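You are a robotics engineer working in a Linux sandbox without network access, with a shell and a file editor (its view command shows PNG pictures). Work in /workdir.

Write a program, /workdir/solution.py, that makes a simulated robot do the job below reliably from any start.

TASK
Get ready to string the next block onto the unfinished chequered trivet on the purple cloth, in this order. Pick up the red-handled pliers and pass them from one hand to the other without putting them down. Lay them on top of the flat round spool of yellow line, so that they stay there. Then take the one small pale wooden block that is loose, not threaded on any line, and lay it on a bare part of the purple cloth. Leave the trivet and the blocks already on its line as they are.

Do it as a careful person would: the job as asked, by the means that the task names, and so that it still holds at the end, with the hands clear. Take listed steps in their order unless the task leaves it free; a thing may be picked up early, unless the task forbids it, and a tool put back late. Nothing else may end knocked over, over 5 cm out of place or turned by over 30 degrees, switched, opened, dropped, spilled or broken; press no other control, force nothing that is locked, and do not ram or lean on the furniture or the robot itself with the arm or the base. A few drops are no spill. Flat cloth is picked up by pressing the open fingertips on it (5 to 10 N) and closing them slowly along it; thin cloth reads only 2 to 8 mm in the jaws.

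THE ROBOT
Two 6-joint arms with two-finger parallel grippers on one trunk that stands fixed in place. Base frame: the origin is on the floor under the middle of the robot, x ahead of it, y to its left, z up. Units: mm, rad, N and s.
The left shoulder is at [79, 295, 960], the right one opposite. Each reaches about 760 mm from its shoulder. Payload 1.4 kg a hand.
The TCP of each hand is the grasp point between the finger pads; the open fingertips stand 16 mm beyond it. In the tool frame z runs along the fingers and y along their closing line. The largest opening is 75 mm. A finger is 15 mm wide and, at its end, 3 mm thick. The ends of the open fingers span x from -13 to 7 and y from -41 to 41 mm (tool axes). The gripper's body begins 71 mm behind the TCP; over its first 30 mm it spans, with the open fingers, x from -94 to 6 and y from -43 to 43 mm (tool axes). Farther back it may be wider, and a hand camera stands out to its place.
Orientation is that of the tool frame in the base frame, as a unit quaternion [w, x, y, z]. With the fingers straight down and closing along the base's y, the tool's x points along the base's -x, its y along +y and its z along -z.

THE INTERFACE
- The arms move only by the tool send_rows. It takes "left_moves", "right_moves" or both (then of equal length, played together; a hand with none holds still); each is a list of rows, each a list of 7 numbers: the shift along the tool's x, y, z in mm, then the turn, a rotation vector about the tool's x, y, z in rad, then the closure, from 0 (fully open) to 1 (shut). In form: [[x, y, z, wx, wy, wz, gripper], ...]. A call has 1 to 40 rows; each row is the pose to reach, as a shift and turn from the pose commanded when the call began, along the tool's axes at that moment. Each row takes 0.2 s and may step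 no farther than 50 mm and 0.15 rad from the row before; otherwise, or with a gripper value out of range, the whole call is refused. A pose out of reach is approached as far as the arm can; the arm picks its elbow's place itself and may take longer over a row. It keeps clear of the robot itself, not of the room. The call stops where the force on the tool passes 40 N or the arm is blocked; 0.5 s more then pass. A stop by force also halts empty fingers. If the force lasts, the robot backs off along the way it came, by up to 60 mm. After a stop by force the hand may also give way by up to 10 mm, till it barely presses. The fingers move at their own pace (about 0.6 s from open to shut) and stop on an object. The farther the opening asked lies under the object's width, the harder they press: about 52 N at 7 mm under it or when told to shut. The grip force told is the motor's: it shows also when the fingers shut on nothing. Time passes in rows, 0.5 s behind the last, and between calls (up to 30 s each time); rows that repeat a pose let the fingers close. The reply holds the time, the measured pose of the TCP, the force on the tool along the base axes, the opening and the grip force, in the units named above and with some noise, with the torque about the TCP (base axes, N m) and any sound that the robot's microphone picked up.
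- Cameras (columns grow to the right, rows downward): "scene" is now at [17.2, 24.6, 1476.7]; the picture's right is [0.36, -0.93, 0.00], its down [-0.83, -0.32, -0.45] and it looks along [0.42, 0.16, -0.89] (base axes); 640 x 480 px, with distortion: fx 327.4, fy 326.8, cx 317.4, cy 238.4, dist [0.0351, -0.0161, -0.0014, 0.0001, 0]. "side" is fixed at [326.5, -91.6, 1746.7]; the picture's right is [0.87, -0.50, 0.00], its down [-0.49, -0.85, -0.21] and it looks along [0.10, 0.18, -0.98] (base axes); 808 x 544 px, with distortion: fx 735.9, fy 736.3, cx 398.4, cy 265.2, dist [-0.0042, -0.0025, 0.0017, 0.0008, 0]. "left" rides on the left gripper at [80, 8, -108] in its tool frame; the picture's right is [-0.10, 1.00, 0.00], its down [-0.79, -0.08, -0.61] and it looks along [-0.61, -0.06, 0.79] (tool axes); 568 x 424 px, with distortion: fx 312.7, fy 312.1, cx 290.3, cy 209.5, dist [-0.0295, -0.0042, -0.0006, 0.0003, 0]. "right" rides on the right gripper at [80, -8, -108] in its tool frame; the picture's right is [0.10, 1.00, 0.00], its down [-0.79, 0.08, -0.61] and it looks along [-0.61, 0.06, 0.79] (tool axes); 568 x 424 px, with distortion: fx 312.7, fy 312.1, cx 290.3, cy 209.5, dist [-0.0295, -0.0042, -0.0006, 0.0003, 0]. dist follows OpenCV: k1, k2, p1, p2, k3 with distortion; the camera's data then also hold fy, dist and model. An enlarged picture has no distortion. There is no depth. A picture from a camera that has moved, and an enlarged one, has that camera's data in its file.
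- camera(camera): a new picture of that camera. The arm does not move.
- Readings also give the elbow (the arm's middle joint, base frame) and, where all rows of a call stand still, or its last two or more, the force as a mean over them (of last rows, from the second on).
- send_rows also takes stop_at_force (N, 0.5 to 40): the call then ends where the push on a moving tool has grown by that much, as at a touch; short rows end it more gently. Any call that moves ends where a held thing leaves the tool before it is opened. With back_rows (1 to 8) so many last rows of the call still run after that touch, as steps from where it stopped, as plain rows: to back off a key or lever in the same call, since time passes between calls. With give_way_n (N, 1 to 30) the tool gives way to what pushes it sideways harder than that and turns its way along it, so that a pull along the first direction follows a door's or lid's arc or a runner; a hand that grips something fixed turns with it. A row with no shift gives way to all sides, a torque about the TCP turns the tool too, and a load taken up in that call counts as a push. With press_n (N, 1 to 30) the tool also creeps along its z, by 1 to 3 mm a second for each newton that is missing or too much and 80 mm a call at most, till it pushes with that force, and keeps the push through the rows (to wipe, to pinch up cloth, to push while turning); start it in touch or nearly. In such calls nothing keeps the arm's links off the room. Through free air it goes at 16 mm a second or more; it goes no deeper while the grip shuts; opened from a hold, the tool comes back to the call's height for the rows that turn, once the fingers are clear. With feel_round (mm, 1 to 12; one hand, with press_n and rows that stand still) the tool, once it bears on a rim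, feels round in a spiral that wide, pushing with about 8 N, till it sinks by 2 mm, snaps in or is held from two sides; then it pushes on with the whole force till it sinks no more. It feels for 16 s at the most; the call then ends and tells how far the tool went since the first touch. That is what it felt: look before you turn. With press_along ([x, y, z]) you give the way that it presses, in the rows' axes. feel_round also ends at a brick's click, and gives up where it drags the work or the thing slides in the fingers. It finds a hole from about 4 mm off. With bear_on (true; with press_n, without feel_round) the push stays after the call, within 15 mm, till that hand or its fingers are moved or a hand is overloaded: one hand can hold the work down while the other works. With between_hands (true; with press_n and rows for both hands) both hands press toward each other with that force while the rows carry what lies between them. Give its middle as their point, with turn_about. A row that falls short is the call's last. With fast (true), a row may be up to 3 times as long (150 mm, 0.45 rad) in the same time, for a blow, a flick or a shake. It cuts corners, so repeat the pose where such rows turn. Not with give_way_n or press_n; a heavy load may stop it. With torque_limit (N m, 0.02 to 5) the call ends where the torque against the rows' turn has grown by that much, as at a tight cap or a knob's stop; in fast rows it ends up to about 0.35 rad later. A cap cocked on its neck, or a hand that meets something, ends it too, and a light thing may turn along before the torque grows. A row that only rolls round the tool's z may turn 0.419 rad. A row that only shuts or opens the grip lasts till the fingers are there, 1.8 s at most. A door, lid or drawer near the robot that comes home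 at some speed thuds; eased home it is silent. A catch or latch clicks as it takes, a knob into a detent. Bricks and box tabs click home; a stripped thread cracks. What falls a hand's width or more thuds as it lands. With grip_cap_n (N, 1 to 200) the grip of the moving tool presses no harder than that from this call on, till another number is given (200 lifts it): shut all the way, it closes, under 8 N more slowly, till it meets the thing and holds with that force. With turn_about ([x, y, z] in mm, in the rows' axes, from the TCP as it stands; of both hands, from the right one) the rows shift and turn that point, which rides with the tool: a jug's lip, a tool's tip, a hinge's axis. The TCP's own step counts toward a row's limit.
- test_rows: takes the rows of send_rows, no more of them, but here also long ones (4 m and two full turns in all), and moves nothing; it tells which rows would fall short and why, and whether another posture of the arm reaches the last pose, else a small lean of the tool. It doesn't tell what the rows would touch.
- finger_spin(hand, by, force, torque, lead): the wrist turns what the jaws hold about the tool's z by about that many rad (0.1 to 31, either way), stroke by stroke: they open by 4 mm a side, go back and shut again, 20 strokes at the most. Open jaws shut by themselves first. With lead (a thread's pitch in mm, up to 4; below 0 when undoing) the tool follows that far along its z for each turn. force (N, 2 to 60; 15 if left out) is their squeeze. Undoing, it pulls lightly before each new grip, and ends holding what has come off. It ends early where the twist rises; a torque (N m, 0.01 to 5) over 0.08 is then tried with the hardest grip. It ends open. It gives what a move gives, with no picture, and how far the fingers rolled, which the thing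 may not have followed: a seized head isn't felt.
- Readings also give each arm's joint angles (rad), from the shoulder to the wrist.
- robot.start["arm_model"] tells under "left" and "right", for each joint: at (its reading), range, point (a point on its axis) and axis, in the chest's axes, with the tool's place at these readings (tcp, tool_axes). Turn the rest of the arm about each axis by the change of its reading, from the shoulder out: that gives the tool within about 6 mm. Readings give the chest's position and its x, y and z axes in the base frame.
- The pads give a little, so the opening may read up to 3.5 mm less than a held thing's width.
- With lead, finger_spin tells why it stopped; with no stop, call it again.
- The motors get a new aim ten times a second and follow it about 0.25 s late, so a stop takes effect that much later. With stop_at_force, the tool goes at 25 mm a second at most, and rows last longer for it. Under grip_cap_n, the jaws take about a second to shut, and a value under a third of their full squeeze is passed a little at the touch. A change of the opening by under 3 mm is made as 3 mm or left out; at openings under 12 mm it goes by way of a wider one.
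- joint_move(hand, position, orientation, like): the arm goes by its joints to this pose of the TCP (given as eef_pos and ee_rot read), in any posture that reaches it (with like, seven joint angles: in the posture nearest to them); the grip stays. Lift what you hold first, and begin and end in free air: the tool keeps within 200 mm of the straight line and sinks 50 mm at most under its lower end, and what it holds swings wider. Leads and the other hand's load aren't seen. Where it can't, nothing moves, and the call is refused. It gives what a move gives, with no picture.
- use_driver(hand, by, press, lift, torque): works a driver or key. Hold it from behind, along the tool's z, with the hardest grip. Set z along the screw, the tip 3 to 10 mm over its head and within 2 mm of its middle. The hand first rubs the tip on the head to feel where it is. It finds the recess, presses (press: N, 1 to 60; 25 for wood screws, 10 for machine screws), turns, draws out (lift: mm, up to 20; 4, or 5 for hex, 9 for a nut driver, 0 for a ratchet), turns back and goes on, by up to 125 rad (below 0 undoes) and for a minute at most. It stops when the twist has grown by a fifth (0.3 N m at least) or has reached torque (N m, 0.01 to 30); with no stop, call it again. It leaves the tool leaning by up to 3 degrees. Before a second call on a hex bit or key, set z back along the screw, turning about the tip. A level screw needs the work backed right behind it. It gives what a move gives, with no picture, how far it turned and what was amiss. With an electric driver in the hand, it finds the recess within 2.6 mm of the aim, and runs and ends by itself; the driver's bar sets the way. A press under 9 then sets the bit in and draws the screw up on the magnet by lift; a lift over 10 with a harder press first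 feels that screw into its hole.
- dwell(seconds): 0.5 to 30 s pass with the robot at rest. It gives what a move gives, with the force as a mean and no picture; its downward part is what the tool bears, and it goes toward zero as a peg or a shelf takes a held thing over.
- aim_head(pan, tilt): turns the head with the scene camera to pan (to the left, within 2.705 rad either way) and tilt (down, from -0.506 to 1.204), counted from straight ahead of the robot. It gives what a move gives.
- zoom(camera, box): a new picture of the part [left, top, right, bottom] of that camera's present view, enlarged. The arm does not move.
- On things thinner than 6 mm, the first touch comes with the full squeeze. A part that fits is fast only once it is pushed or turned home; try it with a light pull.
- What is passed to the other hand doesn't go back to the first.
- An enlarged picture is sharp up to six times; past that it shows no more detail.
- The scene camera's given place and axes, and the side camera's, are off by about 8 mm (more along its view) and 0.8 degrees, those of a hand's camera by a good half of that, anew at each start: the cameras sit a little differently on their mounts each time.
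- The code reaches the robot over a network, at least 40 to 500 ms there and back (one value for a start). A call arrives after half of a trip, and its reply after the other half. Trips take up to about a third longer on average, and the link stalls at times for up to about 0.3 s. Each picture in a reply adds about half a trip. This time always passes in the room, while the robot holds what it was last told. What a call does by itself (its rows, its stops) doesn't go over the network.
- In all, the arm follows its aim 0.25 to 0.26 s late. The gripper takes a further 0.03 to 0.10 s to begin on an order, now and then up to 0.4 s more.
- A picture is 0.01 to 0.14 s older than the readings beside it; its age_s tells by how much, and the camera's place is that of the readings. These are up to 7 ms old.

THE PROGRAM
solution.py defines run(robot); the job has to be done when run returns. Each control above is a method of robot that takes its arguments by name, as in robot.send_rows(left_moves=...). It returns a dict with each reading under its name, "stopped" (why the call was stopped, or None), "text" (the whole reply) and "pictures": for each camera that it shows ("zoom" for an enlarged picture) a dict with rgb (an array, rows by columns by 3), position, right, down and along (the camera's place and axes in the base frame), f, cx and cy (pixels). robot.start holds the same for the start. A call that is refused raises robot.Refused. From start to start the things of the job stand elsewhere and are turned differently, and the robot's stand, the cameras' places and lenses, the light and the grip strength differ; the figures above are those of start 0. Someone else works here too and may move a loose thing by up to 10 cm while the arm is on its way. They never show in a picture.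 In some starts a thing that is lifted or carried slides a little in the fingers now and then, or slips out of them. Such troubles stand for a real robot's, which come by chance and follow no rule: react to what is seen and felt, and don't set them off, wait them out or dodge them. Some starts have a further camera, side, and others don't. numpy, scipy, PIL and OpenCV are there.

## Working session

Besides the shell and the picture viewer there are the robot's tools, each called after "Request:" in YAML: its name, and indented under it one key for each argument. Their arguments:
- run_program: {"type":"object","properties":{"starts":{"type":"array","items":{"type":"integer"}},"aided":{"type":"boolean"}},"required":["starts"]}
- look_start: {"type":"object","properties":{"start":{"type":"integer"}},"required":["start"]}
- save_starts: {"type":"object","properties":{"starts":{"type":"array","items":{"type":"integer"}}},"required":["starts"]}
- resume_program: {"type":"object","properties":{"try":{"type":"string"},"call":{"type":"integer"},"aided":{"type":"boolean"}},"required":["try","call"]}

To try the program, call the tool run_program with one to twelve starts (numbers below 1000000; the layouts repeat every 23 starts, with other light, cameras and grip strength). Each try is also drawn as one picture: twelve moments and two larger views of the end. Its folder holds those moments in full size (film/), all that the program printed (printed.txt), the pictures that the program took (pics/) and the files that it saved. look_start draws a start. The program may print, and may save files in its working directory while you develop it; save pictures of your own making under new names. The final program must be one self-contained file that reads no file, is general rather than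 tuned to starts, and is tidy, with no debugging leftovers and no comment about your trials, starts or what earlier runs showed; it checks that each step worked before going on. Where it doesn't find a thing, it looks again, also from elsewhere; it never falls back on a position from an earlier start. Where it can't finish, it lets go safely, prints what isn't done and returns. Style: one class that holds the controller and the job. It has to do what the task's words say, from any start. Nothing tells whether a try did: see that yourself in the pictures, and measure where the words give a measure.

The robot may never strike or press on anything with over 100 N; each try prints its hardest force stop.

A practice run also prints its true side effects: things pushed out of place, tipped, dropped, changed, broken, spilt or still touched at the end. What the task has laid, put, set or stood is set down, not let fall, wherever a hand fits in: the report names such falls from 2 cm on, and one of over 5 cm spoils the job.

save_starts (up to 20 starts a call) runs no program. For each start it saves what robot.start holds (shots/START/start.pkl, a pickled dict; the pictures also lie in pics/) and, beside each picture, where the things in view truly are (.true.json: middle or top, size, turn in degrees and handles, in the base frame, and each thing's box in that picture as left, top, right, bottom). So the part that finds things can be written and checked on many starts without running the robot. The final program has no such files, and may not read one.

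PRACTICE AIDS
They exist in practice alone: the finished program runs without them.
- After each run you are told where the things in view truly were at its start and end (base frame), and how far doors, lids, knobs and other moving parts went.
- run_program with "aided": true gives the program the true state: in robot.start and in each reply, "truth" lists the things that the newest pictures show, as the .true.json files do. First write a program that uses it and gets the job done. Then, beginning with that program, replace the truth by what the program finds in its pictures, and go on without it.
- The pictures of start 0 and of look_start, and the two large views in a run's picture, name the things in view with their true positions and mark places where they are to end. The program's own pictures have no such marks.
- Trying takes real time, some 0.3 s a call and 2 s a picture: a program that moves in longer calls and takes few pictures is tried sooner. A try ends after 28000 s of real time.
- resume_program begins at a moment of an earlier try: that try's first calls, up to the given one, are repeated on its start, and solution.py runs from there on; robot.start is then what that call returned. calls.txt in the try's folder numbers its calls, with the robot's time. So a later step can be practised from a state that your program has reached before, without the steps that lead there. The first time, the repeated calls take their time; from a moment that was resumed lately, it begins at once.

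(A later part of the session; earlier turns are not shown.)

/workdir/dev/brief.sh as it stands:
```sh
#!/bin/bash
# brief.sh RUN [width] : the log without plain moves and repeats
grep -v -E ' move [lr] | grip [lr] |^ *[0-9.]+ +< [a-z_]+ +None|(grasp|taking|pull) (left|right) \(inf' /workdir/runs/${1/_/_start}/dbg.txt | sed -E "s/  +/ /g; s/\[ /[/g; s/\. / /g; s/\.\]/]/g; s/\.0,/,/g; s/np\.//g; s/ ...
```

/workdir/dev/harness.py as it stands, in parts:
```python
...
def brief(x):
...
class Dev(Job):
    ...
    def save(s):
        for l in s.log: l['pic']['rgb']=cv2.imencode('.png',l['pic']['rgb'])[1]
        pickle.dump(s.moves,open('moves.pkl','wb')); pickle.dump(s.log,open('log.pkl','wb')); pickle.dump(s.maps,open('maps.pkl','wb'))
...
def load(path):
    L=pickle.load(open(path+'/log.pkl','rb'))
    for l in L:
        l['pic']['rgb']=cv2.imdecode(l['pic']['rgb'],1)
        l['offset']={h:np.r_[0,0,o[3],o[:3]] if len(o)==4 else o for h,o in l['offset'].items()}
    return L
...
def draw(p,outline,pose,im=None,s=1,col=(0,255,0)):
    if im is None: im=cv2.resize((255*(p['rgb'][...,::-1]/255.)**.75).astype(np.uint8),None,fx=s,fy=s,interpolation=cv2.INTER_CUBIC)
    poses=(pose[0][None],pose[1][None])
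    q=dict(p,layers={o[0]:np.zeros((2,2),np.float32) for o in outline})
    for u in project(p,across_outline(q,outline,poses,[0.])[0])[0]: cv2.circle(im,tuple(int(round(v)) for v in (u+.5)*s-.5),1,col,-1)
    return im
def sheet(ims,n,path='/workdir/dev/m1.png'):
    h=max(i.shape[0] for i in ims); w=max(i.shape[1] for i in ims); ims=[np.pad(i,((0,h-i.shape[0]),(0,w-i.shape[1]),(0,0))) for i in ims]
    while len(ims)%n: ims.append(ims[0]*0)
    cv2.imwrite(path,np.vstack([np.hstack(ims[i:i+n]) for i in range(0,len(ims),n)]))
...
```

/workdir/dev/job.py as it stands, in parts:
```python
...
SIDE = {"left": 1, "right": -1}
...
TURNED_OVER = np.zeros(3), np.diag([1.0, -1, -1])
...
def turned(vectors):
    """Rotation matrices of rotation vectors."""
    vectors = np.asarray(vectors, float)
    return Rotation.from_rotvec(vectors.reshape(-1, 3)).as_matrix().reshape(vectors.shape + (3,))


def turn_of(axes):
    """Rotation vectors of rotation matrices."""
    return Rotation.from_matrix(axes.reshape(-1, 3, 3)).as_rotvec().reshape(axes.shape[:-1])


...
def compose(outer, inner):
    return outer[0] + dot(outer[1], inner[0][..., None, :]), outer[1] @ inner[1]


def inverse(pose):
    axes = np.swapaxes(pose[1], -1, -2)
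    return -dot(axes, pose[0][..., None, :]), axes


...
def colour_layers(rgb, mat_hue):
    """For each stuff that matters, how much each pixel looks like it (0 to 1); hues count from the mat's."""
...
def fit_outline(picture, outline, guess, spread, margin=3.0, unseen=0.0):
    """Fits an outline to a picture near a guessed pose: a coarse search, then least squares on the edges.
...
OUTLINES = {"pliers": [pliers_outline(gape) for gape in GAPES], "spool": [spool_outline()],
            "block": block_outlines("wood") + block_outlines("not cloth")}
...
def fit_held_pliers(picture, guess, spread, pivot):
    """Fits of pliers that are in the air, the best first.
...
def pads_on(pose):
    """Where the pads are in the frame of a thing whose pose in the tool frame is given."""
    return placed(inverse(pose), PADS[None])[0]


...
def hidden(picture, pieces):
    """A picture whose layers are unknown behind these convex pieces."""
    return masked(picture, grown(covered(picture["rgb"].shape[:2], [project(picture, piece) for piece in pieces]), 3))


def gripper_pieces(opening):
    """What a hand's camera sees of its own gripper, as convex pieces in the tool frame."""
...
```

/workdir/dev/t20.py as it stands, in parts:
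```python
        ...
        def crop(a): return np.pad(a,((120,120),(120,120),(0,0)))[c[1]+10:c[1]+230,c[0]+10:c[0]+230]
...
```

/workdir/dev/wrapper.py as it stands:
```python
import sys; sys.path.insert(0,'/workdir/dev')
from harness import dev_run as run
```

```bash
cd /workdir && cat dev/harness.py | head -120; cp dev/wrapper.py solution.py
```

```text
import sys,pickle,time; sys.path.insert(0,'/workdir/dev')
import job
from job import *
np.set_printoptions(suppress=True,linewidth=200,precision=2)
def brief(x):
    if isinstance(x,tuple) and len(x)==2 and isinstance(x[0],np.ndarray) and np.shape(x[1])==(3,3):
        R=x[1]
        if abs(R[2,2]-1)<1e-6: return '%s@%.0f'%(x[0].round(1),np.degrees(yaw_of(x)))
        return '%s z(%.0f,%.0f) x%s'%(x[0].round(1),np.degrees(np.arctan2(R[1,2],R[0,2])),np.degrees(np.arccos(np.clip(-R[2,2],-1,1))),R[:,0].round(2))
    if isinstance(x,(tuple,list)): return '('+', '.join(brief(y) for y in x)+')'
    if isinstance(x,np.ndarray): return str(x.round(1))
    if isinstance(x,float): return '%.1f'%x
    if callable(x): return getattr(x,'__name__','pulling')
    if isinstance(x,dict): return '.'
    return str(x)
NAMES={'pliers':'pliers','spool':'line spool','block':'pale wooden block'}
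class Dev(Job):
    def __init__(s,robot):
        s.f=open('dbg.txt','w'); s.log=[]; s.T={t['name']:t for t in robot.start.get('truth') or []}; s.stack=[]; s.moves=[]; s.maps=[]
        super().__init__(robot)
        for f in ('fit_outline','track_cloth'):
            if not hasattr(job,'_'+f): setattr(job,'_'+f,getattr(job,f))
        def fit(picture,outline,guess,spread,*a,**k):
            r=job._fit_outline(picture,outline,guess,spread,*a,**k); outline[0][0]=='dull' or s.log[-1]['fits'].append((picture['pose'],outline,r,guess)); return r
        job.fit_outline=fit
    def pr(s,*a): print('%6.1f'%s.state['time'],' '*len(s.stack),*a,file=s.f,flush=True)
    def send(s,hand,poses,**o):
        ok=super().send(hand,poses,**o)
        odd=[l for l in s.state['text'].split('\n') if not l.startswith(('left_','right_','time','chest','head','left joints','right joints'))]
        if odd or not ok: s.pr('ODD',ok,s.state['stopped'],odd,s.opening(hand),s.state[hand+'_eef_pos'])
        return ok
    def follow(s,hand,path,pace,learn=True):
        ok=super().follow(hand,path,pace,learn); s.moves.append(dict(hand=hand,path=path,cmd=s.command[hand],q=s.joints(hand),read=s.reading(hand),learn=learn and ok,load=s.held[hand] and s.held[hand][0])); (p,R),_=forward(hand,path[-1]); p1,R1=s.reading(hand)
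        s.pr('move',hand[0],s.pose(hand)[0].round(),'err',(p1-p).round(1),np.degrees(turn_of(R1@R.T)).round(1),'trim',s.trim[hand][:3].round(),'op',s.opening(hand),'' if learn else 'nolearn'); return ok
    def grip(s,hand,*a,**k):
        r=super().grip(hand,*a,**k); s.pr('grip',hand[0],brief(a),s.opening(hand),s.state[hand+'_grip_force']); return r
    def picture(s,camera,box=None):
        reply=s.robot.camera(camera=camera) if box is None else s.robot.zoom(camera=camera,box=box)
        class R:
            camera=zoom=staticmethod(lambda **k:reply)
        rb,s.robot=s.robot,R
        try: p=super().picture(camera,box)
        finally: s.robot=rb
        for t in reply.get('truth') or []: s.T[t['name']]=t
        s.log.append(dict(cam=camera,tag='/'.join(s.stack),pic=dict(p),time=s.state['time'],truth={t['name']:t for t in reply.get('truth') or []},T=dict(s.T),fits=[],held=dict(s.held),places=dict(s.places),hue=dict(s.hue),mount={h:(np.median(s.mount[h] or [np.zeros(3)],0),len(s.mount[h])) for h in SIDE},
            reading={h:s.reading(h) for h in SIDE},joints={h:s.joints(h) for h in SIDE},opening={h:s.opening(h) for h in SIDE},offset={h:s.offset[h].copy() for h in SIDE},mat_yaw=s.mat_yaw))
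        return p
    def fits(s): return ' '.join('%.2f/%.2f'%f[2][1:] for f in s.log[-1]['fits'])
    def look(s,hand):
        p=super().look(hand); o=s.offset[hand]; s.log[-1]['offset'][hand]=o.copy(); return p
    def sight(s,hand,name):
        r=super().sight(hand,name); o=s.offset[hand]; t=s.log[-1]['truth'].get(NAMES.get(name))
        s.pr('sight #%d'%(len(s.log)-1),hand[0],name,brief(s.places[name]),s.fits(),'off',o[:3].round(),np.degrees(o[3:]).round(1),'true %s@%d'%(t['centre'],t['yaw']) if t else ''); return r
    def check_grip(s,hand,p):
        super().check_grip(hand,p)
        if s.held[hand] and s.held[hand][0]=='pliers': s.pr('held #%d'%(len(s.log)-1),hand[0],s.held[hand][1][0].round(1),'x',s.held[hand][1][1][:,0].round(2),'z',s.held[hand][1][1][:,2].round(2),s.fits())
    def survey(s):
        s.stack.append('survey'); super().survey(); s.stack.pop()
        s.pr('survey #%d'%(len(s.log)-5),{k:brief(v) for k,v in s.places.items()},'yaw %.1f'%np.degrees(s.mat_yaw),s.laid,s.fits())
        s.maps.append({k:np.packbits(getattr(s,k)) for k in('table','bare','trivet','clutter')}|dict(places=dict(s.places),at=len(s.log)-5))
    def save(s):
        for l in s.log: l['pic']['rgb']=cv2.imencode('.png',l['pic']['rgb'])[1]
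        pickle.dump(s.moves,open('moves.pkl','wb')); pickle.dump(s.log,open('log.pkl','wb')); pickle.dump(s.maps,open('maps.pkl','wb'))
def wrap(n,enter,only_false=False):
    def f(s,*a,**k):
        if enter: s.pr('>',n,*[brief(x) for x in a]); s.stack.append(n)
        try: r=getattr(Job,n)(s,*a,**k)
        finally:
            if enter: s.stack.pop()
        if not only_false or not r: s.pr('<' if enter else '=',n,'' if enter else a[0],brief(r),*([s.fits()] if n=='close_in' else []))
        return r
    f.__name__=n; setattr(Dev,n,f)
for n in 'pass_pliers lay_pliers lay_block pull hand_over close_in pick_up put_down let_go'.split(): wrap(n,True)
for n in 'pliers_grasp block_grasp block_pull pliers_pull meeting taking'.split(): wrap(n,False)
for n in 'travel line descend locate land'.split(): wrap(n,False,True)
def _laying(s,hand,place,held=None):
    r=Job.laying(s,hand,place,held)
    if not held: s.pr('= laying',hand,brief(r))
    return r
Dev.laying=_laying
def dev_run(robot):
    j=Dev(robot); t=time.process_time()
    try: j.work()
    finally: j.pr('END cpu %.0f'%(time.process_time()-t),j.laid); j.save()
def load(path):
    L=pickle.load(open(path+'/log.pkl','rb'))
    for l in L:
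        l['pic']['rgb']=cv2.imdecode(l['pic']['rgb'],1)
        l['offset']={h:np.r_[0,0,o[3],o[:3]] if len(o)==4 else o for h,o in l['offset'].items()}
    return L
def true_pliers(t):
    yaw=np.radians(t['yaw']); v=heading(yaw+np.pi/2); c=np.array(t['centre'],float)
    return lying(*(c+v*8*np.sign((np.array(t['handles'][0])-c)@v))[:2],yaw,c[2])
def true_block(t): return lying(t['centre'][0],t['centre'][1],np.radians(t['yaw']),t['centre'][2])
def prep(l,frame='base'):
    """a logged hand picture as look() would give it"""
    h=l['cam']; p=dict(l['pic']); pos,ax=compose(inverse(l['reading'][h]),p['pose']); p['pose']=(pos+l['mount'][h][0],ax)
    p['raw']=p['layers']=colour_layers(p['rgb'],hue_of_mat(p['rgb'],l['hue'][h])); p=hidden(p,gripper_pieces(l['opening'][h]))
    if frame=='base': p['pose']=compose(offset_pose(l['reading'][h],l['offset'][h]),p['pose'])
    return p
def draw(p,outline,pose,im=None,s=1,col=(0,255,0)):
    if im is None: im=cv2.resize((255*(p['rgb'][...,::-1]/255.)**.75).astype(np.uint8),None,fx=s,fy=s,interpolation=cv2.INTER_CUBIC)
    poses=(pose[0][None],pose[1][None])
    q=dict(p,layers={o[0]:np.zeros((2,2),np.float32) for o in outline})
    for u in project(p,across_outline(q,outline,poses,[0.])[0])[0]: cv2.circle(im,tuple(int(round(v)) for v in (u+.5)*s-.5),1,col,-1)
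    return im
def sheet(ims,n,path='/workdir/dev/m1.png'):
    h=max(i.shape[0] for i in ims); w=max(i.shape[1] for i in ims); ims=[np.pad(i,((0,h-i.shape[0]),(0,w-i.shape[1]),(0,0))) for i in ims]
    while len(ims)%n: ims.append(ims[0]*0)
    cv2.imwrite(path,np.vstack([np.hstack(ims[i:i+n]) for i in range(0,len(ims),n)]))
RUNS=['008_start7','008_start14','008_start15','009_start8','009_start18','009_start30','009_start3']
ID=(np.zeros(3),np.eye(3))
def planof(L,at):
    plan=plan_view([l['pic'] for l in L[at:at+5]]); plan['layers']=colour_layers(plan['rgb'],hue_of_mat(plan['rgb'],11)); return plan
def offline(run,survey=-1):
    """a Job with the map and the readings of a logged survey"""
    import types
    run='/workdir/runs/'+run.replace('_','_start'); L=load(run); m=pickle.load(open(run+'/maps.pkl','rb'))[survey]; l=L[m['at']]
    st={}
    for h in SIDE:
```

Request:
run_program:
  starts: [180]
  aided: true

```text
start 180: the program ran to its end; ended at 391 s after 128 calls; force stops 0; side effects: none; picture: runs/036_start180/film.png
truly, at the start (base frame, mm): pliers middle [285.0, 385.0, 768.0], turned -177.0 degrees; line spool middle [509.0, -78.0, 771.0], turned 167.0 degrees; pale wooden block middle [602.0, 44.0, 764.0], turned -143.0 degrees; microfibre cloth middle [491.0, 216.0, 761.0], its own corners [[456.0, 336.0, 762.0], [381.0, 153.0, 762.0], [527.0, 93.0, 762.0], [601.0, 282.0, 762.0]], 100% lying open; block pair middle [427.0, 191.0, 767.0], turned to -0.1 degrees (shut 0.0, open 16.0); block pair middle [434.0, 216.0, 767.0], turned to -0.1 degrees (shut 0.0, open 16.0); block pair middle [442.0, 241.0, 767.0], turned to -1.5 degrees (shut 0.0, open 16.0); block pair middle [449.0, 265.0, 767.0], turned to 0.0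 degrees (shut 0.0, open 16.0); inner strung block middle [452.0, 186.0, 766.0], turned -17.0 degrees; block pair middle [459.0, 208.0, 766.0], turned to -0.1 degrees (shut 0.0, open 16.0); outer strung block middle [446.0, 160.0, 766.0], turned -3.0 degrees; block pair middle [466.0, 233.0, 766.0], turned to -0.8 degrees (shut 0.0, open 16.0); block pair middle [457.0, 290.0, 767.0], turned to 0.1 degrees (shut 0.0, open 16.0); working line middle [424.0, 116.0, 762.0]; block pair middle [474.0, 258.0, 766.0], turned to 0.0 degrees (shut 0.0, open 16.0); block pair middle [476.0, 176.0, 766.0], turned to -0.1 degrees (shut 0.0, open 16.0)
truly, at the end (base frame, mm): pliers middle [501.0, -69.0, 790.0], turned 10.0 degrees; line spool middle [509.0, -78.0, 771.0], turned 167.0 degrees; pale wooden block middle [507.0, 121.0, 767.0], turned 180.0 degrees; microfibre cloth middle [491.0, 215.0, 761.0], its own corners [[457.0, 336.0, 762.0], [381.0, 153.0, 762.0], [525.0, 92.0, 762.0], [601.0, 279.0, 762.0]], 100% lying open; spool line middle [563.0, -105.0, 764.0]; block pair middle [457.0, 290.0, 767.0], turned to 0.1 degrees (shut 0.0, open 16.0); rubber stamp middle [682.0, -307.0, 797.0], turned -135.0 degrees; block pair middle [449.0, 265.0, 767.0], turned to 0.1 degrees (shut 0.0, open 16.0); block pair middle [441.0, 241.0, 767.0], turned to -1.5 degrees (shut 0.0, open 16.0)
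truly, parts that move: block pair turns from 0 (shut) to 16 (open) degrees: -0.1 at the start, -0.1 to -0.1 on the way, -0.1 at the end; block pair turns from 0 (shut) to 16 (open) degrees: -0.1 at the start, -0.1 to -0 on the way, -0 at the end; block pair turns from 0 (shut) to 16 (open) degrees: -1.5 at the start, -1.5 to -1.5 on the way, -1.5 at the end; block pair turns from 0 (shut) to 16 (open) degrees: 0 at the start, 0 to 0.1 on the way, 0.1 at the end; block pair turns from 0 (shut) to 16 (open) degrees: -0.1 at the start, -0.1 to -0.1 on the way, -0.1 at the end; block pair turns from 0 (shut) to 16 (open) degrees: -0.8 at the start, -0.8 to -0.8 on the way, -0.8 at the end; block pair turns from 0 (shut) to 16 (open) degrees: 0.1 at the start, 0.1 to 0.1 on the way, 0.1 at the end; block pair turns from 0 (shut) to 16 (open) degrees: 0 at the start, 0 to 0 on the way, 0 at the end
```

```bash
cd /workdir && cp dev/job_v032.py solution.py && ls runs | tail -1 && dev/brief.sh 036_180 170 | head -90
```

```text
036_start180
 16 survey #2 {pliers: [287 370 768 ]@-178, spool: [506 -78 782 ]@-90, block: [599 42 764 ]@39, cloth: [502 123 762]@0} yaw 45 {pliers: False, block: False} ..
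 16 > pass_pliers
 16 = block_grasp left (3.6, [593 39 776.8] z(27,40), 35.0)
 16 = block_grasp right (2.2, [594 38 776.8] z(39,40), 35.0)
 16 = pliers_grasp left (6.7, [333 372 776.9] z(-178,8), 75.0)
 16 = taking right (0.6, [-25 0 4.7] z(0,14))
 16 = taking left (1.8, [-27 0 4.9] z(0,28))
 16 > pick_up left pliers pliers_grasp 200
 16 = pliers_grasp left (6.7, [333 372 776.9] z(-178,8), 75.0)
 38 sight #7 l pliers [287 370 768 ]@-178 0.86/0.83 off [3 -8 4] [-1 2 -0.7] true [285, 385, 768.0]@-177
 38 = pliers_grasp left (6.2, [333 372 776.9] z(-178,8), 75.0)
 42 sight #8 l pliers [287 372 768 ]@-178 0.93/0.83 off [3 -8 3] [-1 2 -0.9] true [285, 385, 768.0]@-177
 47 sight #9 l pliers [287 373 768 ]@-178 0.92/0.83 off [3 -8 3] [-1 2 -1 ] true [285, 385, 768.0]@-177
 51 sight #10 l pliers [287 373 768 ]@-178 0.96/0.83 off [3 -8 4] [-1 3 -1 ] true [285, 385, 768.0]@-177
 58 ODD False stopped in row 10 (left hand): the held thing left the tool; the commanded pose is now the measured one [stopped in row 10 (left hand): the held thing left 
 58 = line left False
 58 < pick_up False
 58 > pass_pliers
 58 = block_grasp left (2.8, [593 38 776.8] z(33,40), 35.0)
 58 = block_grasp right (2.3, [594 38 776.8] z(39,40), 35.0)
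 71 survey #11 {pliers: [297 372 768 ]@180, spool: [506 -78 782 ]@70, block: [599 42 764 ]@37, cloth: [502 123 762]@0} yaw 45 {pliers: False, block: False} ..
 71 = pliers_grasp left (4.2, [249 372 777.5] z(180,15), 55.0)
 71 = taking right (0.6, [-25 0 4.7] z(0,14))
 71 = taking left (1.3, [-26 0 4.9] z(0,21))
 71 > pick_up left pliers pliers_grasp 200
 71 = pliers_grasp left (4.2, [249 372 777.5] z(180,15), 55.0)
 91 sight #16 l pliers [297 372 768 ]@180 .. off [-0 -9 5] [-1 2 -0.7] true [295, 387, 768.0]@180
 91 = pliers_grasp left (3.6, [249 372 777.5] z(180,15), 55.0)
 97 sight #17 l pliers [297 372 768 ]@180 .. off [-0 -9 5] [-1 2 -0.8] true [295, 387, 768.0]@180
 104 sight #18 l pliers [297 373 768 ]@179 .. off [-0 -9 5] [-1 2 -1.1] true [295, 387, 768.0]@180
 109 sight #19 l pliers [293 374 768 ]@180 .. off [-0 -9 6] [-1 2 -1.2] true [295, 387, 768.0]@180
 120 held #20 l [-43 0 -2.2] x [0.97 -0.03 0.22] z [0.22 0.01 -0.97] ..
 120 < pick_up True
 120 > hand_over left right
 124 = taking right (0.5, [-25 0 4.7] z(0,14))
 124 = meeting left [546 57 878.7] z(-77,90)
 144 held #21 l [-43 0 -2.2] x [0.97 -0.03 0.22] z [0.22 0.01 -0.97] ..
 160 > close_in right [-25 0 4.7] z(0,14) [507 52 889.8] z(-89,92)
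 185 < close_in [-22 -1 11.3] z(180,15) ..
 191 held #26 r [-22 0 10.5] x [-0.97 -0 0.25] z [-0.25 -0 -0.97] ..
 191 > lay_pliers
 191 > put_down right spool
 215 = laying right (0.6, [474 -84 799.3] z(10,15), 61.8)
 227 held #27 r [-22 0 9.9] x [-0.97 -0 0.25] z [-0.25 -0.01 -0.97] ..
 227 sight #27 r spool [506 -78 782 ]@70 .. off [-2 -2 -1] [0 -0 0.1] true [509, -78, 771.0]@167
 227 = laying right (0, [475 -84 799.4] z(9,14), 61.8)
 235 held #28 r [-22 0 9.2] x [-0.97 0 0.25] z [-0.25 -0 -0.97] ..
 235 sight #28 r spool [506 -78 782 ]@70 .. off [-2 -2 -0] [0 -1 -0] true [509, -78, 771.0]@167
 243 held #29 r [-22 0 9.4] x [-0.97 0 0.25] z [-0.25 -0.01 -0.97] ..
 243 sight #29 r spool [507 -81 782 ]@70 .. off [-2 -2 -1] [0 -1 -0 ] true [509, -78, 771.0]@167
 252 held #30 r [-22 0 9.6] x [-0.97 0 0.25] z [-0.25 -0.01 -0.97] 0.95/0.77
 252 sight #30 r spool [507 -81 782 ]@70 0.95/0.77 off [-2 -2 -1] [0 -1 -0.1] true [509, -78, 771.0]@167
 263 < put_down [499 -81 793.8] z(-54,180)
 274 survey #32 {pliers: [498 -76 790 ]@10, spool: [507 -78 782 ]@-90, block: [599 42 764 ]@-142, cloth: [502 123 762]@0} yaw 45 {pliers: True_, block: False} ..
 274 > lay_block
 274 = block_grasp left (3.4, [596 46 777.4] z(-52,28), 47.0)
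 274 = block_grasp right (4.6, [593 40 776.8] z(20,40), 35.0)
 274 > pick_up left block block_grasp 25
 299 sight #37 l block [599 42 764 ]@-141 .. off [-7 11 -8] [2 2 0 ] true [602, 44, 764.0]@-143
 299 = block_grasp left (2.6, [595 46 777.3] z(-51,32), 47.0)
 303 sight #38 l block [599 45 764 ]@-140 .. off [-7 11 -10] [2 2 -0.1] true [602, 44, 764.0]@-143
 307 sight #39 l block [596 44 764 ]@-143 .. off [-7 11 -9] [2 2 -0 ] true [602, 44, 764.0]@-143
 311 sight #40 l block [595 44 764 ]@-141 .. off [-7 11 -9] [2 2 0.1] true [602, 44, 764.0]@-143
 319 < pick_up True
 319 > put_down left cloth
 319 = laying left (0.2, [497 127 779.4] z(-40,32), 34.0)
 326 sight #42 l cloth [502 123 762]@0 off [-3 3 -12] [1 2 -0.6] 
 326 = laying left (0.1, [497 127 779.4] z(-40,32), 33.7)
 329 sight #43 l cloth [502 123 762]@0 off [-3 3 -10] [2 2 -0.6] 
 333 sight #44 l cloth [502 123 762]@0 off [-3 6 -10] [2 2 -0.8] 
 336 sight #45 l cloth [502 123 762]@0 off [0 9 -10] [2 2 -0.3] 
 336 = descend left False
 341 sight #46 l cloth [502 123 762]@0 off [-1 5 -12] [2 2 -0.6] 
 341 = laying left (0.4, [502 129 779.4] z(-90,32), 33.7)
 349 sight #47 l cloth [502 123 762]@0 off [-1 5 -6] [1 2 0.3] 
 352 sight #48 l cloth [502 123 762]@0 off [2 11 -4] [1 2 0.6] 
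 356 sight #49 l cloth [502 123 762]@0 off [2 14 -5] [1 2 0.4] 
 360 sight #50 l cloth [502 123 762]@0 off [3 17 -4] [1 2 0.5] 
 371 < put_down [506 125 766.5] z(178,179)
 388 survey #52 {pliers: [498 -76 790 ]@10, spool: [507 -78 782 ]@60, block: [505 119 764 ]@-1, cloth: [502 123 762]@0} yaw 45 {pliers: True_, block: False} ..
 388 > let_go
 388 END cpu 119 {pliers: True_, block: True_}
```

```bash
cd /workdir && cat runs/035_start180/pics/054_left.json; echo; cat > dev/t50.py <<'E'
import sys,json; sys.path.insert(0,'/workdir/dev')
from harness import *
from PIL import Image
CAM={}
def nominal(hand):
    L=load('/workdir/runs/036_start180')
    l=next(l for l in L if l['cam']==hand)
    return compose(inverse(l['reading'][hand]),l['pic']['pose']), L[-1]['mount'][hand][0], L[-1]['hue'][hand]
for h in SIDE: CAM[h]=nominal(h)
def pic(run,name,opening):
    hand=name.split('_')[1]
    j=json.load(open(f'/workdir/runs/{run}/pics/{name}.json')); j['rgb']=np.array(Image.open(f'/workdir/runs/{run}/pics/{name}.png').convert('RGB'))
    axes=np.stack([j['right'],j['down'],j['along']],1); base=np.array(j['position'],float),turned(turn_of(axes))
    tool=compose(base,inverse(CAM[hand][0]))
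    j['pose']=CAM[hand][0][0]+CAM[hand][1],CAM[hand][0][1]
    j['raw']=j['layers']=colour_layers(j['rgb'],CAM[hand][2])
    return hidden(j,gripper_pieces(opening)),tool
if __name__=='__main__':
    print(CAM)
    for n in ['041_left','044_left','047_left','050_left','054_left','060_left','064_right','068_right','075_left','079_right','082_right']:
        p,tool=pic('035_start180',n,24); print(n,brief(tool))
E
python3 dev/t50.py
```

```text
{"position": [200.5, 381.9, 986.1], "right": [0.0589, 0.9983, 0.0043], "down": [0.9064, -0.0553, 0.4189], "along": [0.4184, -0.0208, -0.908], "f": 312.7, "cx": 290.3, "cy": 209.5, "fy": 312.1, "dist": [-0.0295, -0.0042, -0.0006, 0.0003, 0], "model": "radial", "age_s": 0.049}
{'left': ((array([  79.51,    7.39, -108.27]), array([[-0.1 , -0.79, -0.61],
       [ 1.  , -0.08, -0.06],
       [ 0.  , -0.61,  0.79]])), array([ 3.48,  1.56, -0.61]), 9.954517849599677), 'right': ((array([  80.02,   -7.33, -107.41]), array([[ 0.1 , -0.79, -0.61],
       [ 1.  ,  0.08,  0.06],
       [ 0.  , -0.61,  0.79]])), array([-2.91,  0.81,  0.3 ]), 9.974216544502902)}
041_left [248.8 377.5 843.5] z(176,12) x[-0.98 -0.04  0.21]
044_left [247.8 377.6 812.6] z(175,13) x[-0.97 -0.05  0.22]
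047_left [246.2 379.3 791.1] z(174,13) x[-0.97 -0.04  0.22]
050_left [242.1 379.7 773.2] z(175,13) x[-0.97 -0.04  0.22]
054_left [253.9 379.8 862.6] z(175,13) x[-0.97 -0.04  0.22]
060_left [556.8  73.  875.5] z(-73,90) x[ 0.95  0.29 -0.12]
064_right [476.8 -32.4 895.8] z(77,85) x[-0.96  0.23  0.15]
068_right [ 469.3 -101.8  899.7] z(77,85) x[-0.96  0.24  0.15]
075_left [599.   43.9 880.9] z(-86,91) x[ 0.99  0.07 -0.1 ]
079_right [497.1 -41.5 903. ] z(64,84) x[-0.89  0.45  0.11]
082_right [ 472.6 -108.1  906.4] z(64,84) x[-0.89  0.45  0.12]
```

```bash
cd /workdir && cat > dev/t51.py <<'E'
import sys; sys.path.insert(0,'/workdir/dev')
from t50 import *
import job
L=load('/workdir/runs/036_start180'); nom=L[21]['held']['left'][1]; print('nominal',nom[0],nom[1][:,0])
O=OUTLINES['pliers'][0]; ims=[]
def sw(pose,swing,slide=0):
    pivot=pads_on(pose); axes=turned([0,swing,0]); return compose(pose,(pivot-axes@(pivot+[slide,0,0]),axes))
for n in ['054_left','060_left']:
    p,tool=pic('035_start180',n,23)
    print(n,'as the program:'); F=fit_held_pliers(p,nom,[4,4,4,.05,.06,.1],pads_on(nom))
    for f in F[:4]: print('   ',f[0][0],f[0][1][:,0],'%.2f/%.2f'%f[1:],pads_on(f[0]))
    ims.append(draw(p,O,F[0][0],s=1))
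    best=None
    for s in np.arange(-1.0,1.01,.2):
        f=fit_outline(p,O,sw(nom,s),[8,4,8,.1,.1,.1],unseen=.65); print(' swing %.1f'%s,f[0][0],f[0][1][:,0],'%.2f/%.2f'%f[1:],pads_on(f[0]))
        if best is None or f[1]>best[1]: best=f
    ims.append(draw(p,O,best[0],s=1))
gp,gt=pic('035_start180','060_left',23)
for n in ['064_right','068_right']:
    p,tool=pic('035_start180',n,75)
    g=compose(inverse(tool),compose(compose(gt,nom),TURNED_OVER)); piv=pads_on(nom)*[1,-1,-1]
    print(n,'guess',g[0],g[1][:,0]); F=fit_held_pliers(p,g,np.repeat([15,.1],3),piv)
    for f in F[:4]: print('   ',f[0][0],f[0][1][:,0],'%.2f/%.2f'%f[1:])
    ims.append(draw(p,O,F[0][0],s=1)); best=None
    for s in np.arange(-1.0,1.01,.2):
        g=compose(inverse(tool),compose(compose(gt,sw(nom,s)),TURNED_OVER))
        f=fit_outline(p,O,g,[12,12,12,.1,.1,.1],unseen=.65); print(' swing %.1f'%s,f[0][0],f[0][1][:,0],'%.2f/%.2f'%f[1:], 'in giver',compose(inverse(gt),compose(tool,f[0]))[1][:,0])
        if best is None or f[1]>best[1]: best=f
    ims.append(draw(p,O,best[0],s=1))
sheet(ims,2)
E
python3 dev/t51.py
```

```text
nominal [-43.06   0.11  -2.17] [ 0.97 -0.03  0.22]
054_left as the program:
    [-49.94  -1.11  -4.91] [0.98 0.02 0.21] 0.75/0.15 [50.78 -0.15 -3.23]
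    [-48.08  -4.21   6.45] [ 1.    0.07 -0.06] 0.86/0.18 [47.   -1.11 -5.5 ]
    [-49.9   -4.35   7.67] [ 1.    0.07 -0.03] 0.84/0.18 [49.02 -1.16 -2.74]
    [-47.46  -0.17 -12.91] [0.96 0.01 0.28] 0.80/0.13 [50.76  0.34 -7.91]
 swing -1.0 [-33.14  -0.66  38.34] [ 0.71 -0.01 -0.7 ] 0.02/0.26 [43.48 -1.2  -1.47]
 swing -0.8 [-37.51  -0.77  38.94] [ 0.87  0.02 -0.49] 0.37/0.31 [46.49  0.35  8.22]
 swing -0.6 [-49.8   -5.6   19.49] [ 0.98  0.08 -0.16] 0.90/0.24 [50.14 -1.72  2.46]
 swing -0.4 [-49.72  -5.5   16.59] [ 0.99  0.08 -0.13] 0.88/0.23 [49.57 -1.47  1.24]
 swing -0.2 [-50.77  -2.04   4.48] [1.   0.03 0.03] 0.69/0.15 [49.92 -0.45 -3.05]
 swing -0.0 [-50.38  -0.78  -4.87] [0.98 0.01 0.22] 0.75/0.15 [51.23 -0.06 -2.69]
 swing 0.2 [-47.48   0.07 -14.14] [0.91 0.   0.41] 0.75/0.13 [51.88  0.17 -2.03]
 swing 0.4 [-42.45   1.02 -23.  ] [ 0.81 -0.02  0.59] 0.79/0.12 [52.35  0.2  -1.47]
 swing 0.6 [-34.96   0.39 -29.49] [ 0.68 -0.01  0.73] 0.84/0.12 [51.32 -0.19 -1.16]
 swing 0.8 [-25.06   1.29 -33.98] [ 0.53 -0.03  0.85] 0.83/0.13 [49.22  0.03 -2.41]
 swing 1.0 [-14.48   0.97 -35.75] [ 0.38 -0.03  0.93] 0.94/0.13 [46.54 -0.07 -4.42]
060_left as the program:
    [-56.32   0.77 -24.83] [ 0.86 -0.03  0.5 ] 0.15/0.06 [64.83 -1.14 -1.5 ]
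    [-60.09   0.7  -10.73] [ 0.99 -0.04  0.16] 0.03/0.08 [ 61.46  -1.59 -10.03]
    [-61.77   2.07  -5.04] [ 0.97 -0.04  0.22] 0.05/0.10 [62.4  -0.53 -0.06]
    [-64.53   0.52  13.36] [ 1.   -0.03 -0.06] 0.05/0.15 [63.67 -1.16  0.5 ]
 swing -1.0 [-33.14  -0.66  38.34] [ 0.71 -0.01 -0.7 ] -0.00/0.26 [43.48 -1.2  -1.47]
 swing -0.8 [-40.47  -1.1   29.18] [ 0.84  0.02 -0.54] 0.20/0.29 [44.14 -0.32 -4.21]
 swing -0.6 [-48.27   1.22  16.8 ] [ 0.93 -0.02 -0.37] 0.02/0.25 [ 46.82  -0.24 -10.26]
 swing -0.4 [-43.92  -0.03  15.25] [ 0.98 -0.04 -0.18] 0.07/0.25 [43.31 -1.71 -1.37]
 swing -0.2 [-43.58   1.33   7.1 ] [ 1.   -0.02  0.03] 0.04/0.21 [42.63  0.32 -0.77]
 swing -0.0 [-43.06   0.11  -2.17] [ 0.97 -0.03  0.22] -0.01/0.18 [43.48 -1.2  -1.47]
 swing 0.2 [-40.01   0.12 -10.3 ] [ 0.91 -0.03  0.41] -0.03/0.17 [43.48 -1.2  -1.47]
 swing 0.4 [-35.39   0.08 -17.66] [ 0.81 -0.03  0.59] -0.05/0.16 [43.48 -1.2  -1.47]
 swing 0.6 [-32.86   1.37 -25.04] [0.66 0.02 0.75] 0.15/0.13 [46.57  2.36  1.2 ]
 swing 0.8 [-22.3   -0.15 -28.95] [ 0.52 -0.02  0.85] -0.19/0.13 [43.48 -1.2  -1.47]
 swing 1.0 [-14.34  -0.33 -32.42] [ 0.34 -0.02  0.94] -0.16/0.14 [43.48 -1.2  -1.47]
064_right guess [-17.3   -3.97 101.92] [-0.95  0.02  0.3 ]
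    [-47.37 -24.12  85.22] [-0.73  0.05  0.68] 0.80/0.93
    [-46.93 -24.09  84.53] [-0.73  0.05  0.68] 0.80/0.93
    [ 25.03 -33.7  120.2 ] [-0.91 -0.02  0.41] 0.10/0.63
    [ 19.44 -34.99 118.04] [-0.99  0.09  0.12] 0.10/0.64
 swing -1.0 [-48.81  -4.76  71.28] [-0.28  0.03  0.96] -0.04/1.00 in giver [ 0.73 -0.01 -0.68]
 swing -0.8 [-38.32 -26.58  75.32] [-0.42  0.    0.91] 0.22/0.74 in giver [ 0.82 -0.05 -0.57]
 swing -0.6 [-46.84 -24.1   84.41] [-0.73  0.05  0.68] 0.80/0.93 in giver [ 0.98 -0.   -0.22]
 swing -0.4 [-46.93 -24.1   84.54] [-0.73  0.05  0.68] 0.80/0.93 in giver [ 0.98 -0.   -0.22]
 swing -0.2 [-30.8   11.45  85.93] [-0.9   0.04  0.43] 0.11/1.00 in giver [ 1.   -0.01  0.09]
 swing -0.0 [-16.43 -22.73 107.59] [-0.96 -0.01  0.26] 0.11/0.93 in giver [ 0.96 -0.07  0.26]
 swing 0.2 [  6.56 -28.25 119.87] [-0.98  0.03  0.18] 0.06/0.76 in giver [ 0.94 -0.02  0.34]
 swing 0.4 [  6.61 -30.96 130.79] [-1.    0.08 -0.01] 0.09/0.73 in giver [0.86 0.03 0.51]
 swing 0.6 [ -6.1  -27.17 135.6 ] [-0.97  0.04 -0.24] 0.08/0.84 in giver [ 0.71 -0.    0.7 ]
 swing 0.8 [ -7.73 -27.7  145.01] [-0.89  0.05 -0.45] 0.07/0.88 in giver [0.55 0.02 0.84]
 swing 1.0 [-41.19   8.29 127.71] [-0.76  0.1  -0.64] 0.08/1.00 in giver [0.33 0.08 0.94]
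068_right guess [ -8.24  -3.72 171.32] [-0.95  0.02  0.31]
    [-40.29 -23.67 154.35] [-0.73  0.04  0.68] 0.89/1.00
    [-40.05 -23.66 153.82] [-0.73  0.04  0.69] 0.89/1.00
    [ 31.55 -27.73 188.98] [-0.99 -0.01  0.12] 0.14/0.52
    [ 25.47 -28.38 166.94] [-0.92  0.01  0.38] 0.12/0.61
 swing -1.0 [-26.7   15.04 149.21] [-0.26  0.03  0.97] 0.32/1.00 in giver [ 0.72 -0.01 -0.7 ]
 swing -0.8 [-38.23 -23.51 153.18] [-0.71  0.04  0.7 ] 0.81/1.00 in giver [ 0.97 -0.01 -0.24]
 swing -0.6 [-39.92 -23.66 153.53] [-0.73  0.04  0.69] 0.89/1.00 in giver [ 0.98 -0.01 -0.22]
 swing -0.4 [-40.02 -23.65 153.75] [-0.73  0.04  0.69] 0.89/1.00 in giver [ 0.98 -0.01 -0.22]
 swing -0.2 [-19.45  12.86 161.05] [-0.87  0.    0.49] 0.21/1.00 in giver [ 1.   -0.05  0.02]
 swing -0.0 [-15.13  11.33 169.18] [-0.95  0.03  0.3 ] 0.17/0.93 in giver [ 0.97 -0.03  0.23]
 swing 0.2 [-15.04  10.69 174.8 ] [-1.    0.03  0.07] 0.17/0.91 in giver [ 0.89 -0.01  0.45]
 swing 0.4 [-14.69  10.01 183.74] [-0.99  0.05 -0.11] 0.15/0.90 in giver [0.8 0.  0.6]
 swing 0.6 [  0.61 -21.44 197.31] [-0.95  0.06 -0.3 ] 0.12/0.77 in giver [0.67 0.02 0.75]
 swing 0.8 [ -4.34 -21.62 208.27] [-0.88  0.06 -0.47] 0.13/0.84 in giver [0.52 0.03 0.86]
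 swing 1.0 [ -9.95 -21.86 217.74] [-0.77  0.06 -0.63] 0.11/0.93 in giver [0.35 0.04 0.94]
```

View /workdir/dev/m1.png

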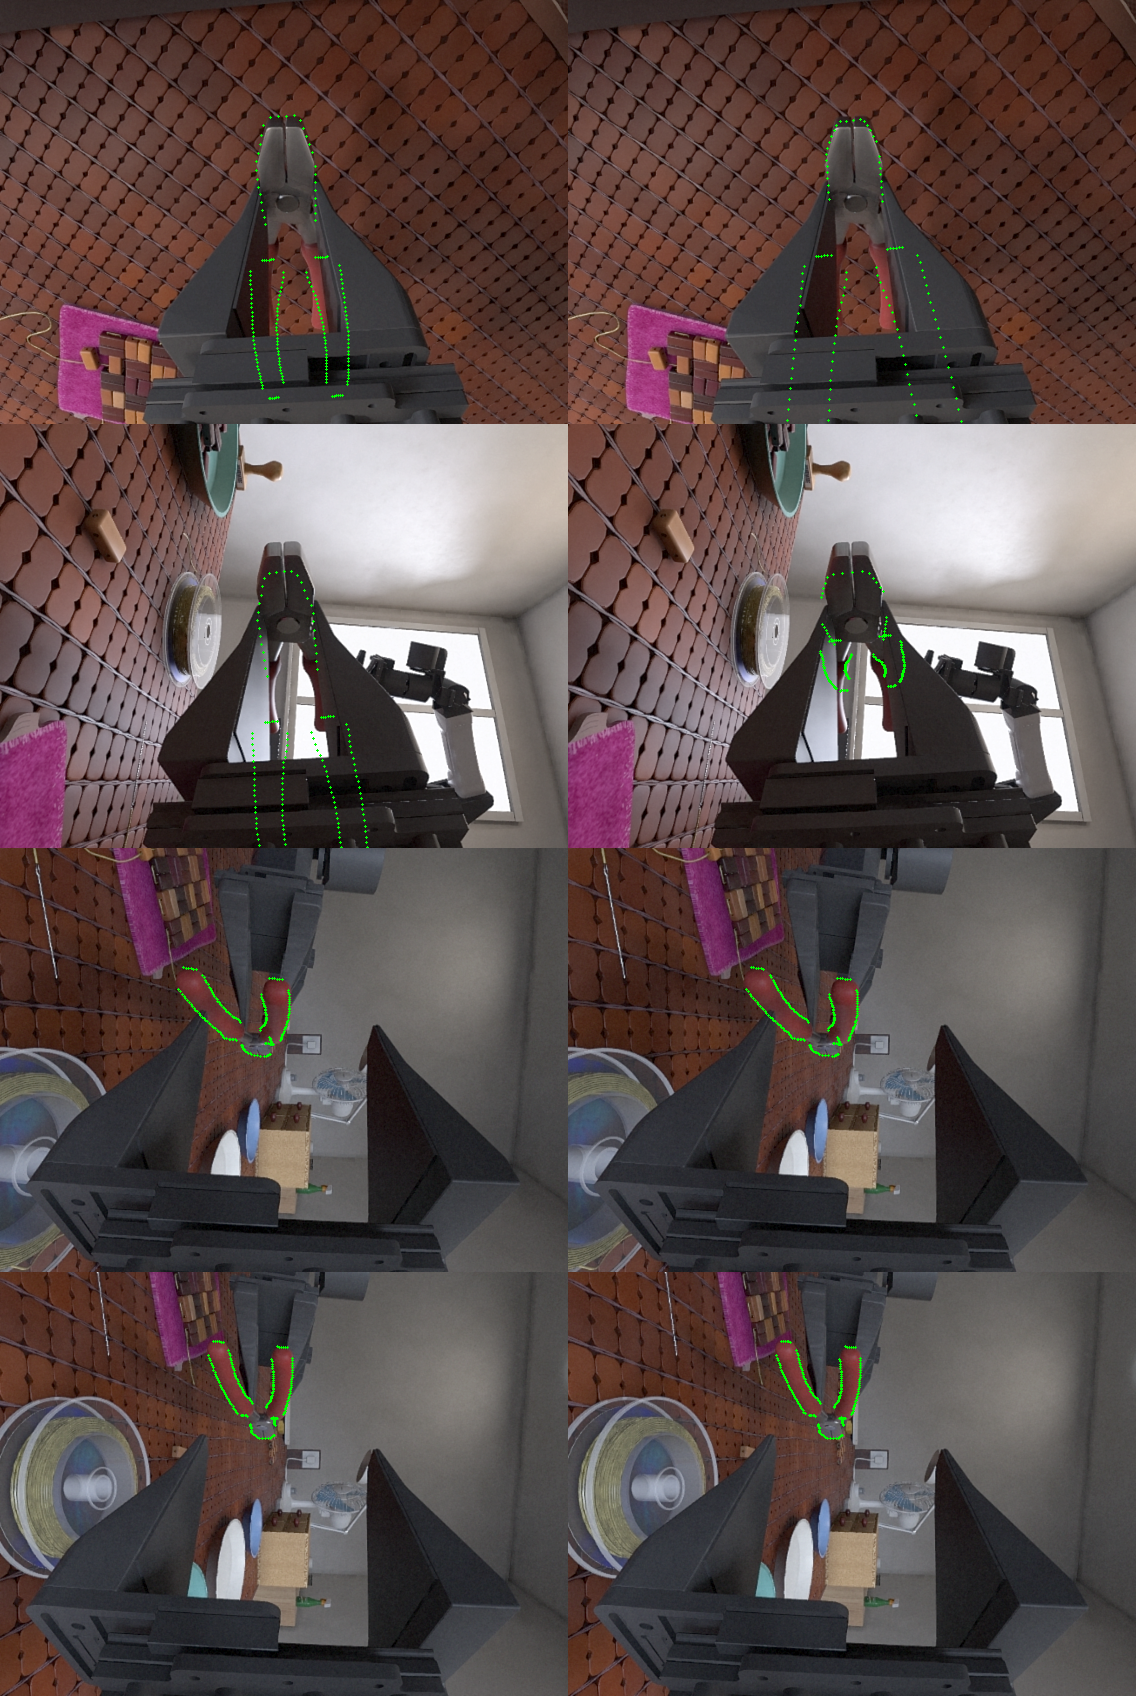

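```bash
cd /workdir && cat > dev/t52.py <<'E'
import sys,glob,os; sys.path.insert(0,'/workdir/dev')
from t50 import *
run=sys.argv[1]; lo=int(sys.argv[2]) if len(sys.argv)>2 else 0
for f in sorted(glob.glob(f'/workdir/runs/{run}/pics/*.png')):
    n=os.path.basename(f)[:-4]
    if int(n[:3])<lo: continue
    if n.endswith(('left','right')):
        p,tool=pic(run,n,24); print(n,brief(tool).split(' x[')[0])
    elif n.endswith('scene'): print(n)
E
python3 dev/t52.py 035_start186 80; echo; python3 dev/t52.py 035_start187 0 | head -12;  python3 dev/t52.py 035_start187 100
```

```text
080_scene
089_left [627.5 143.4 843.8] z(-50,34)
091_left [632.9 129.9 816.8] z(-44,37)
094_left [640.8 124.4 799.3] z(-43,37)
096_left [640.9 121.4 779.6] z(-43,37)
098_left [626.5 136.2 832. ] z(-43,37)
102_left [623.1 102.  849. ] z(30,42)
104_left [629.6 105.8 819.8] z(32,41)
106_left [637.6 111.1 800.9] z(31,41)
108_left [638.5 113.9 779.6] z(32,41)
118_left [638.6 116.5 843.1] z(12,41)
120_left [648.9 117.1 820. ] z(12,41)
122_left [657.  120.7 797.1] z(12,41)
124_left [666.1 118.6 779.1] z(12,42)
131_left [567.1  62.5 833.3] z(12,44)
135_left [618.7 132.2 852.2] z(-49,32)
137_left [624.8 130.9 818. ] z(-46,32)
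139_left [626.7 127.2 796.3] z(-47,32)
142_left [631.1 125.2 782.3] z(-46,34)
150_left [609.2 103.4 850.6] z(32,42)
152_left [621.1 106.7 820.7] z(29,41)
154_left [622.8 113.7 794.5] z(30,41)
157_left [632.3 114.1 780.1] z(29,41)
161_left [616.1 102.5 843.1] z(28,42)
163_left [552.4 108.7 852.4] z(29,41)
165_left [563.4 114.9 823.1] z(29,41)
167_left [571.4 119.4 803.6] z(29,41)
170_left [581.  126.3 784.7] z(29,42)
172_left [563.3 115.3 838.8] z(29,42)
174_left [549.4 128.7 850.6] z(-10,41)
176_left [564.6 127.2 826.4] z(-10,42)
178_left [570.3 125.9 804. ] z(-10,42)
180_left [582.9 121.8 786.1] z(-10,43)
187_left [565.7 125.  831.5] z(-11,43)
191_scene

000_left [394.6 258.5 938.8] z(46,0)
000_right [322.3 -89.9 939.4] z(3,1)
000_scene
001_left [394.6 258.6 938.8] z(46,0)
002_right [322.4 -90.1 939.4] z(3,1)
008_scene
017_left [257.9 466.6 845.1] z(121,7)
023_scene
034_left [241.5 334.4 845.8] z(131,31)
037_left [225.2 324.7 819.1] z(142,31)
040_left [220.  328.8 794.2] z(142,32)
042_left [216.5 330.9 777.1] z(142,32)
108_left [693.9  96.6 835.8] z(2,45)
110_left [705.7  91.9 816.3] z(-0,45)
112_left [711.9  92.9 796. ] z(-1,45)
115_left [721.3  90.9 778.6] z(-1,46)
122_left [609.3  61.7 836.2] z(-2,48)
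125_left [599.5  58.9 851.3] z(22,40)
128_left [608.   59.2 818.4] z(25,41)
130_left [610.8  66.8 787.3] z(26,40)
132_left [623.5  66.3 780.8] z(25,42)
139_left [604.6  60.4 855. ] z(20,38)
141_left [607.3  64.2 816.7] z(19,37)
143_left [620.7  65.  799.1] z(18,38)
145_left [625.5  65.6 780.7] z(17,38)
149_left [605.2  58.7 835.5] z(17,37)
151_left [553.4 119.2 850.9] z(20,38)
153_left [565.9 121.6 821. ] z(21,38)
155_left [573.  120.1 800.2] z(21,38)
157_left [581.3 122.  781.4] z(20,39)
164_left [563.9 114.7 824.8] z(20,39)
169_scene
```

```bash
cd /workdir && python3 - <<'E'
from PIL import Image, ImageDraw
ns=[94,96,106,108,118,124,131,139,142,150,157,170]
W,H=400,300
im=Image.new('RGB',(W*4,H*3))
for i,n in enumerate(ns):
    p=Image.open(f'runs/035_start186/pics/{n:03d}_left.png').convert('RGB')
    c=p.crop((140,50,440,275)).resize((W,H),Image.LANCZOS)
    ImageDraw.Draw(c).text((5,5),str(n),fill=(255,255,0))
    im.paste(c,((i%4)*W,(i//4)*H))
im.save('/tmp/m186.png')
E
awk 'NR>=66{printf "%s:%s:%s ", $1,$2,substr($4,1,4)}' runs/035_start186/calls.txt
```

```text
66:198.6:send 67:204.9:send 68:210.1:send 69:210.2:came 70:214.0:send 71:214.1:came 72:217.4:send 73:217.5:came 74:221.2:send 75:221.3:came 76:225.3:send 77:225.4:came 78:227.9:send 79:234.7:send 80:234.8:came 81:237.3:send 82:237.4:came 83:240.8:send 84:240.9:came 85:244.7:send 86:244.8:came 87:247.2:send 88:249.4:send 89:250.8:send 90:253.8:send 91:257.3:send 92:262.9:send 93:267.3:send 94:267.4:came 95:270.0:send 96:270.1:came 97:273.2:send 98:273.3:came 99:276.6:send 100:276.6:came 101:277.7:send 102:282.3:send 103:286.9:send 104:287.7:send 105:291.1:send 106:291.2:came 107:299.6:send 108:305.0:send 109:305.1:came 110:309.4:send 111:309.5:came 112:312.8:send 113:312.9:came 114:316.4:send 115:316.5:came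 116:318.9:send 117:321.7:send 118:322.9:send 119:325.9:send 120:333.1:send 121:340.8:send 122:340.9:came 123:344.6:send 124:344.7:came 125:348.0:send 126:348.1:came 127:351.5:send 128:351.6:came 129:354.1:send 130:356.1:send 131:359.6:send 132:359.6:came 133:364.4:send 134:364.5:came 135:366.9:send 136:367.0:came 137:369.8:send 138:369.9:came 139:373.1:send 140:373.2:came 141:376.9:send 142:377.0:came 143:382.3:send 144:382.4:came 145:384.7:send 146:384.8:came 147:387.9:send 148:388.0:came 149:391.1:send 150:391.1:came 151:393.0:send 152:393.8:send 153:395.6:send 154:396.6:send 155:399.2:send 156:399.3:came 157:405.3:send 158:409.7:send 159:411.0:aim_ 160:411.1:came 161:411.2:zoom 162:411.3:zoom 163:411.5:zoom 164:411.6:zoom 
```

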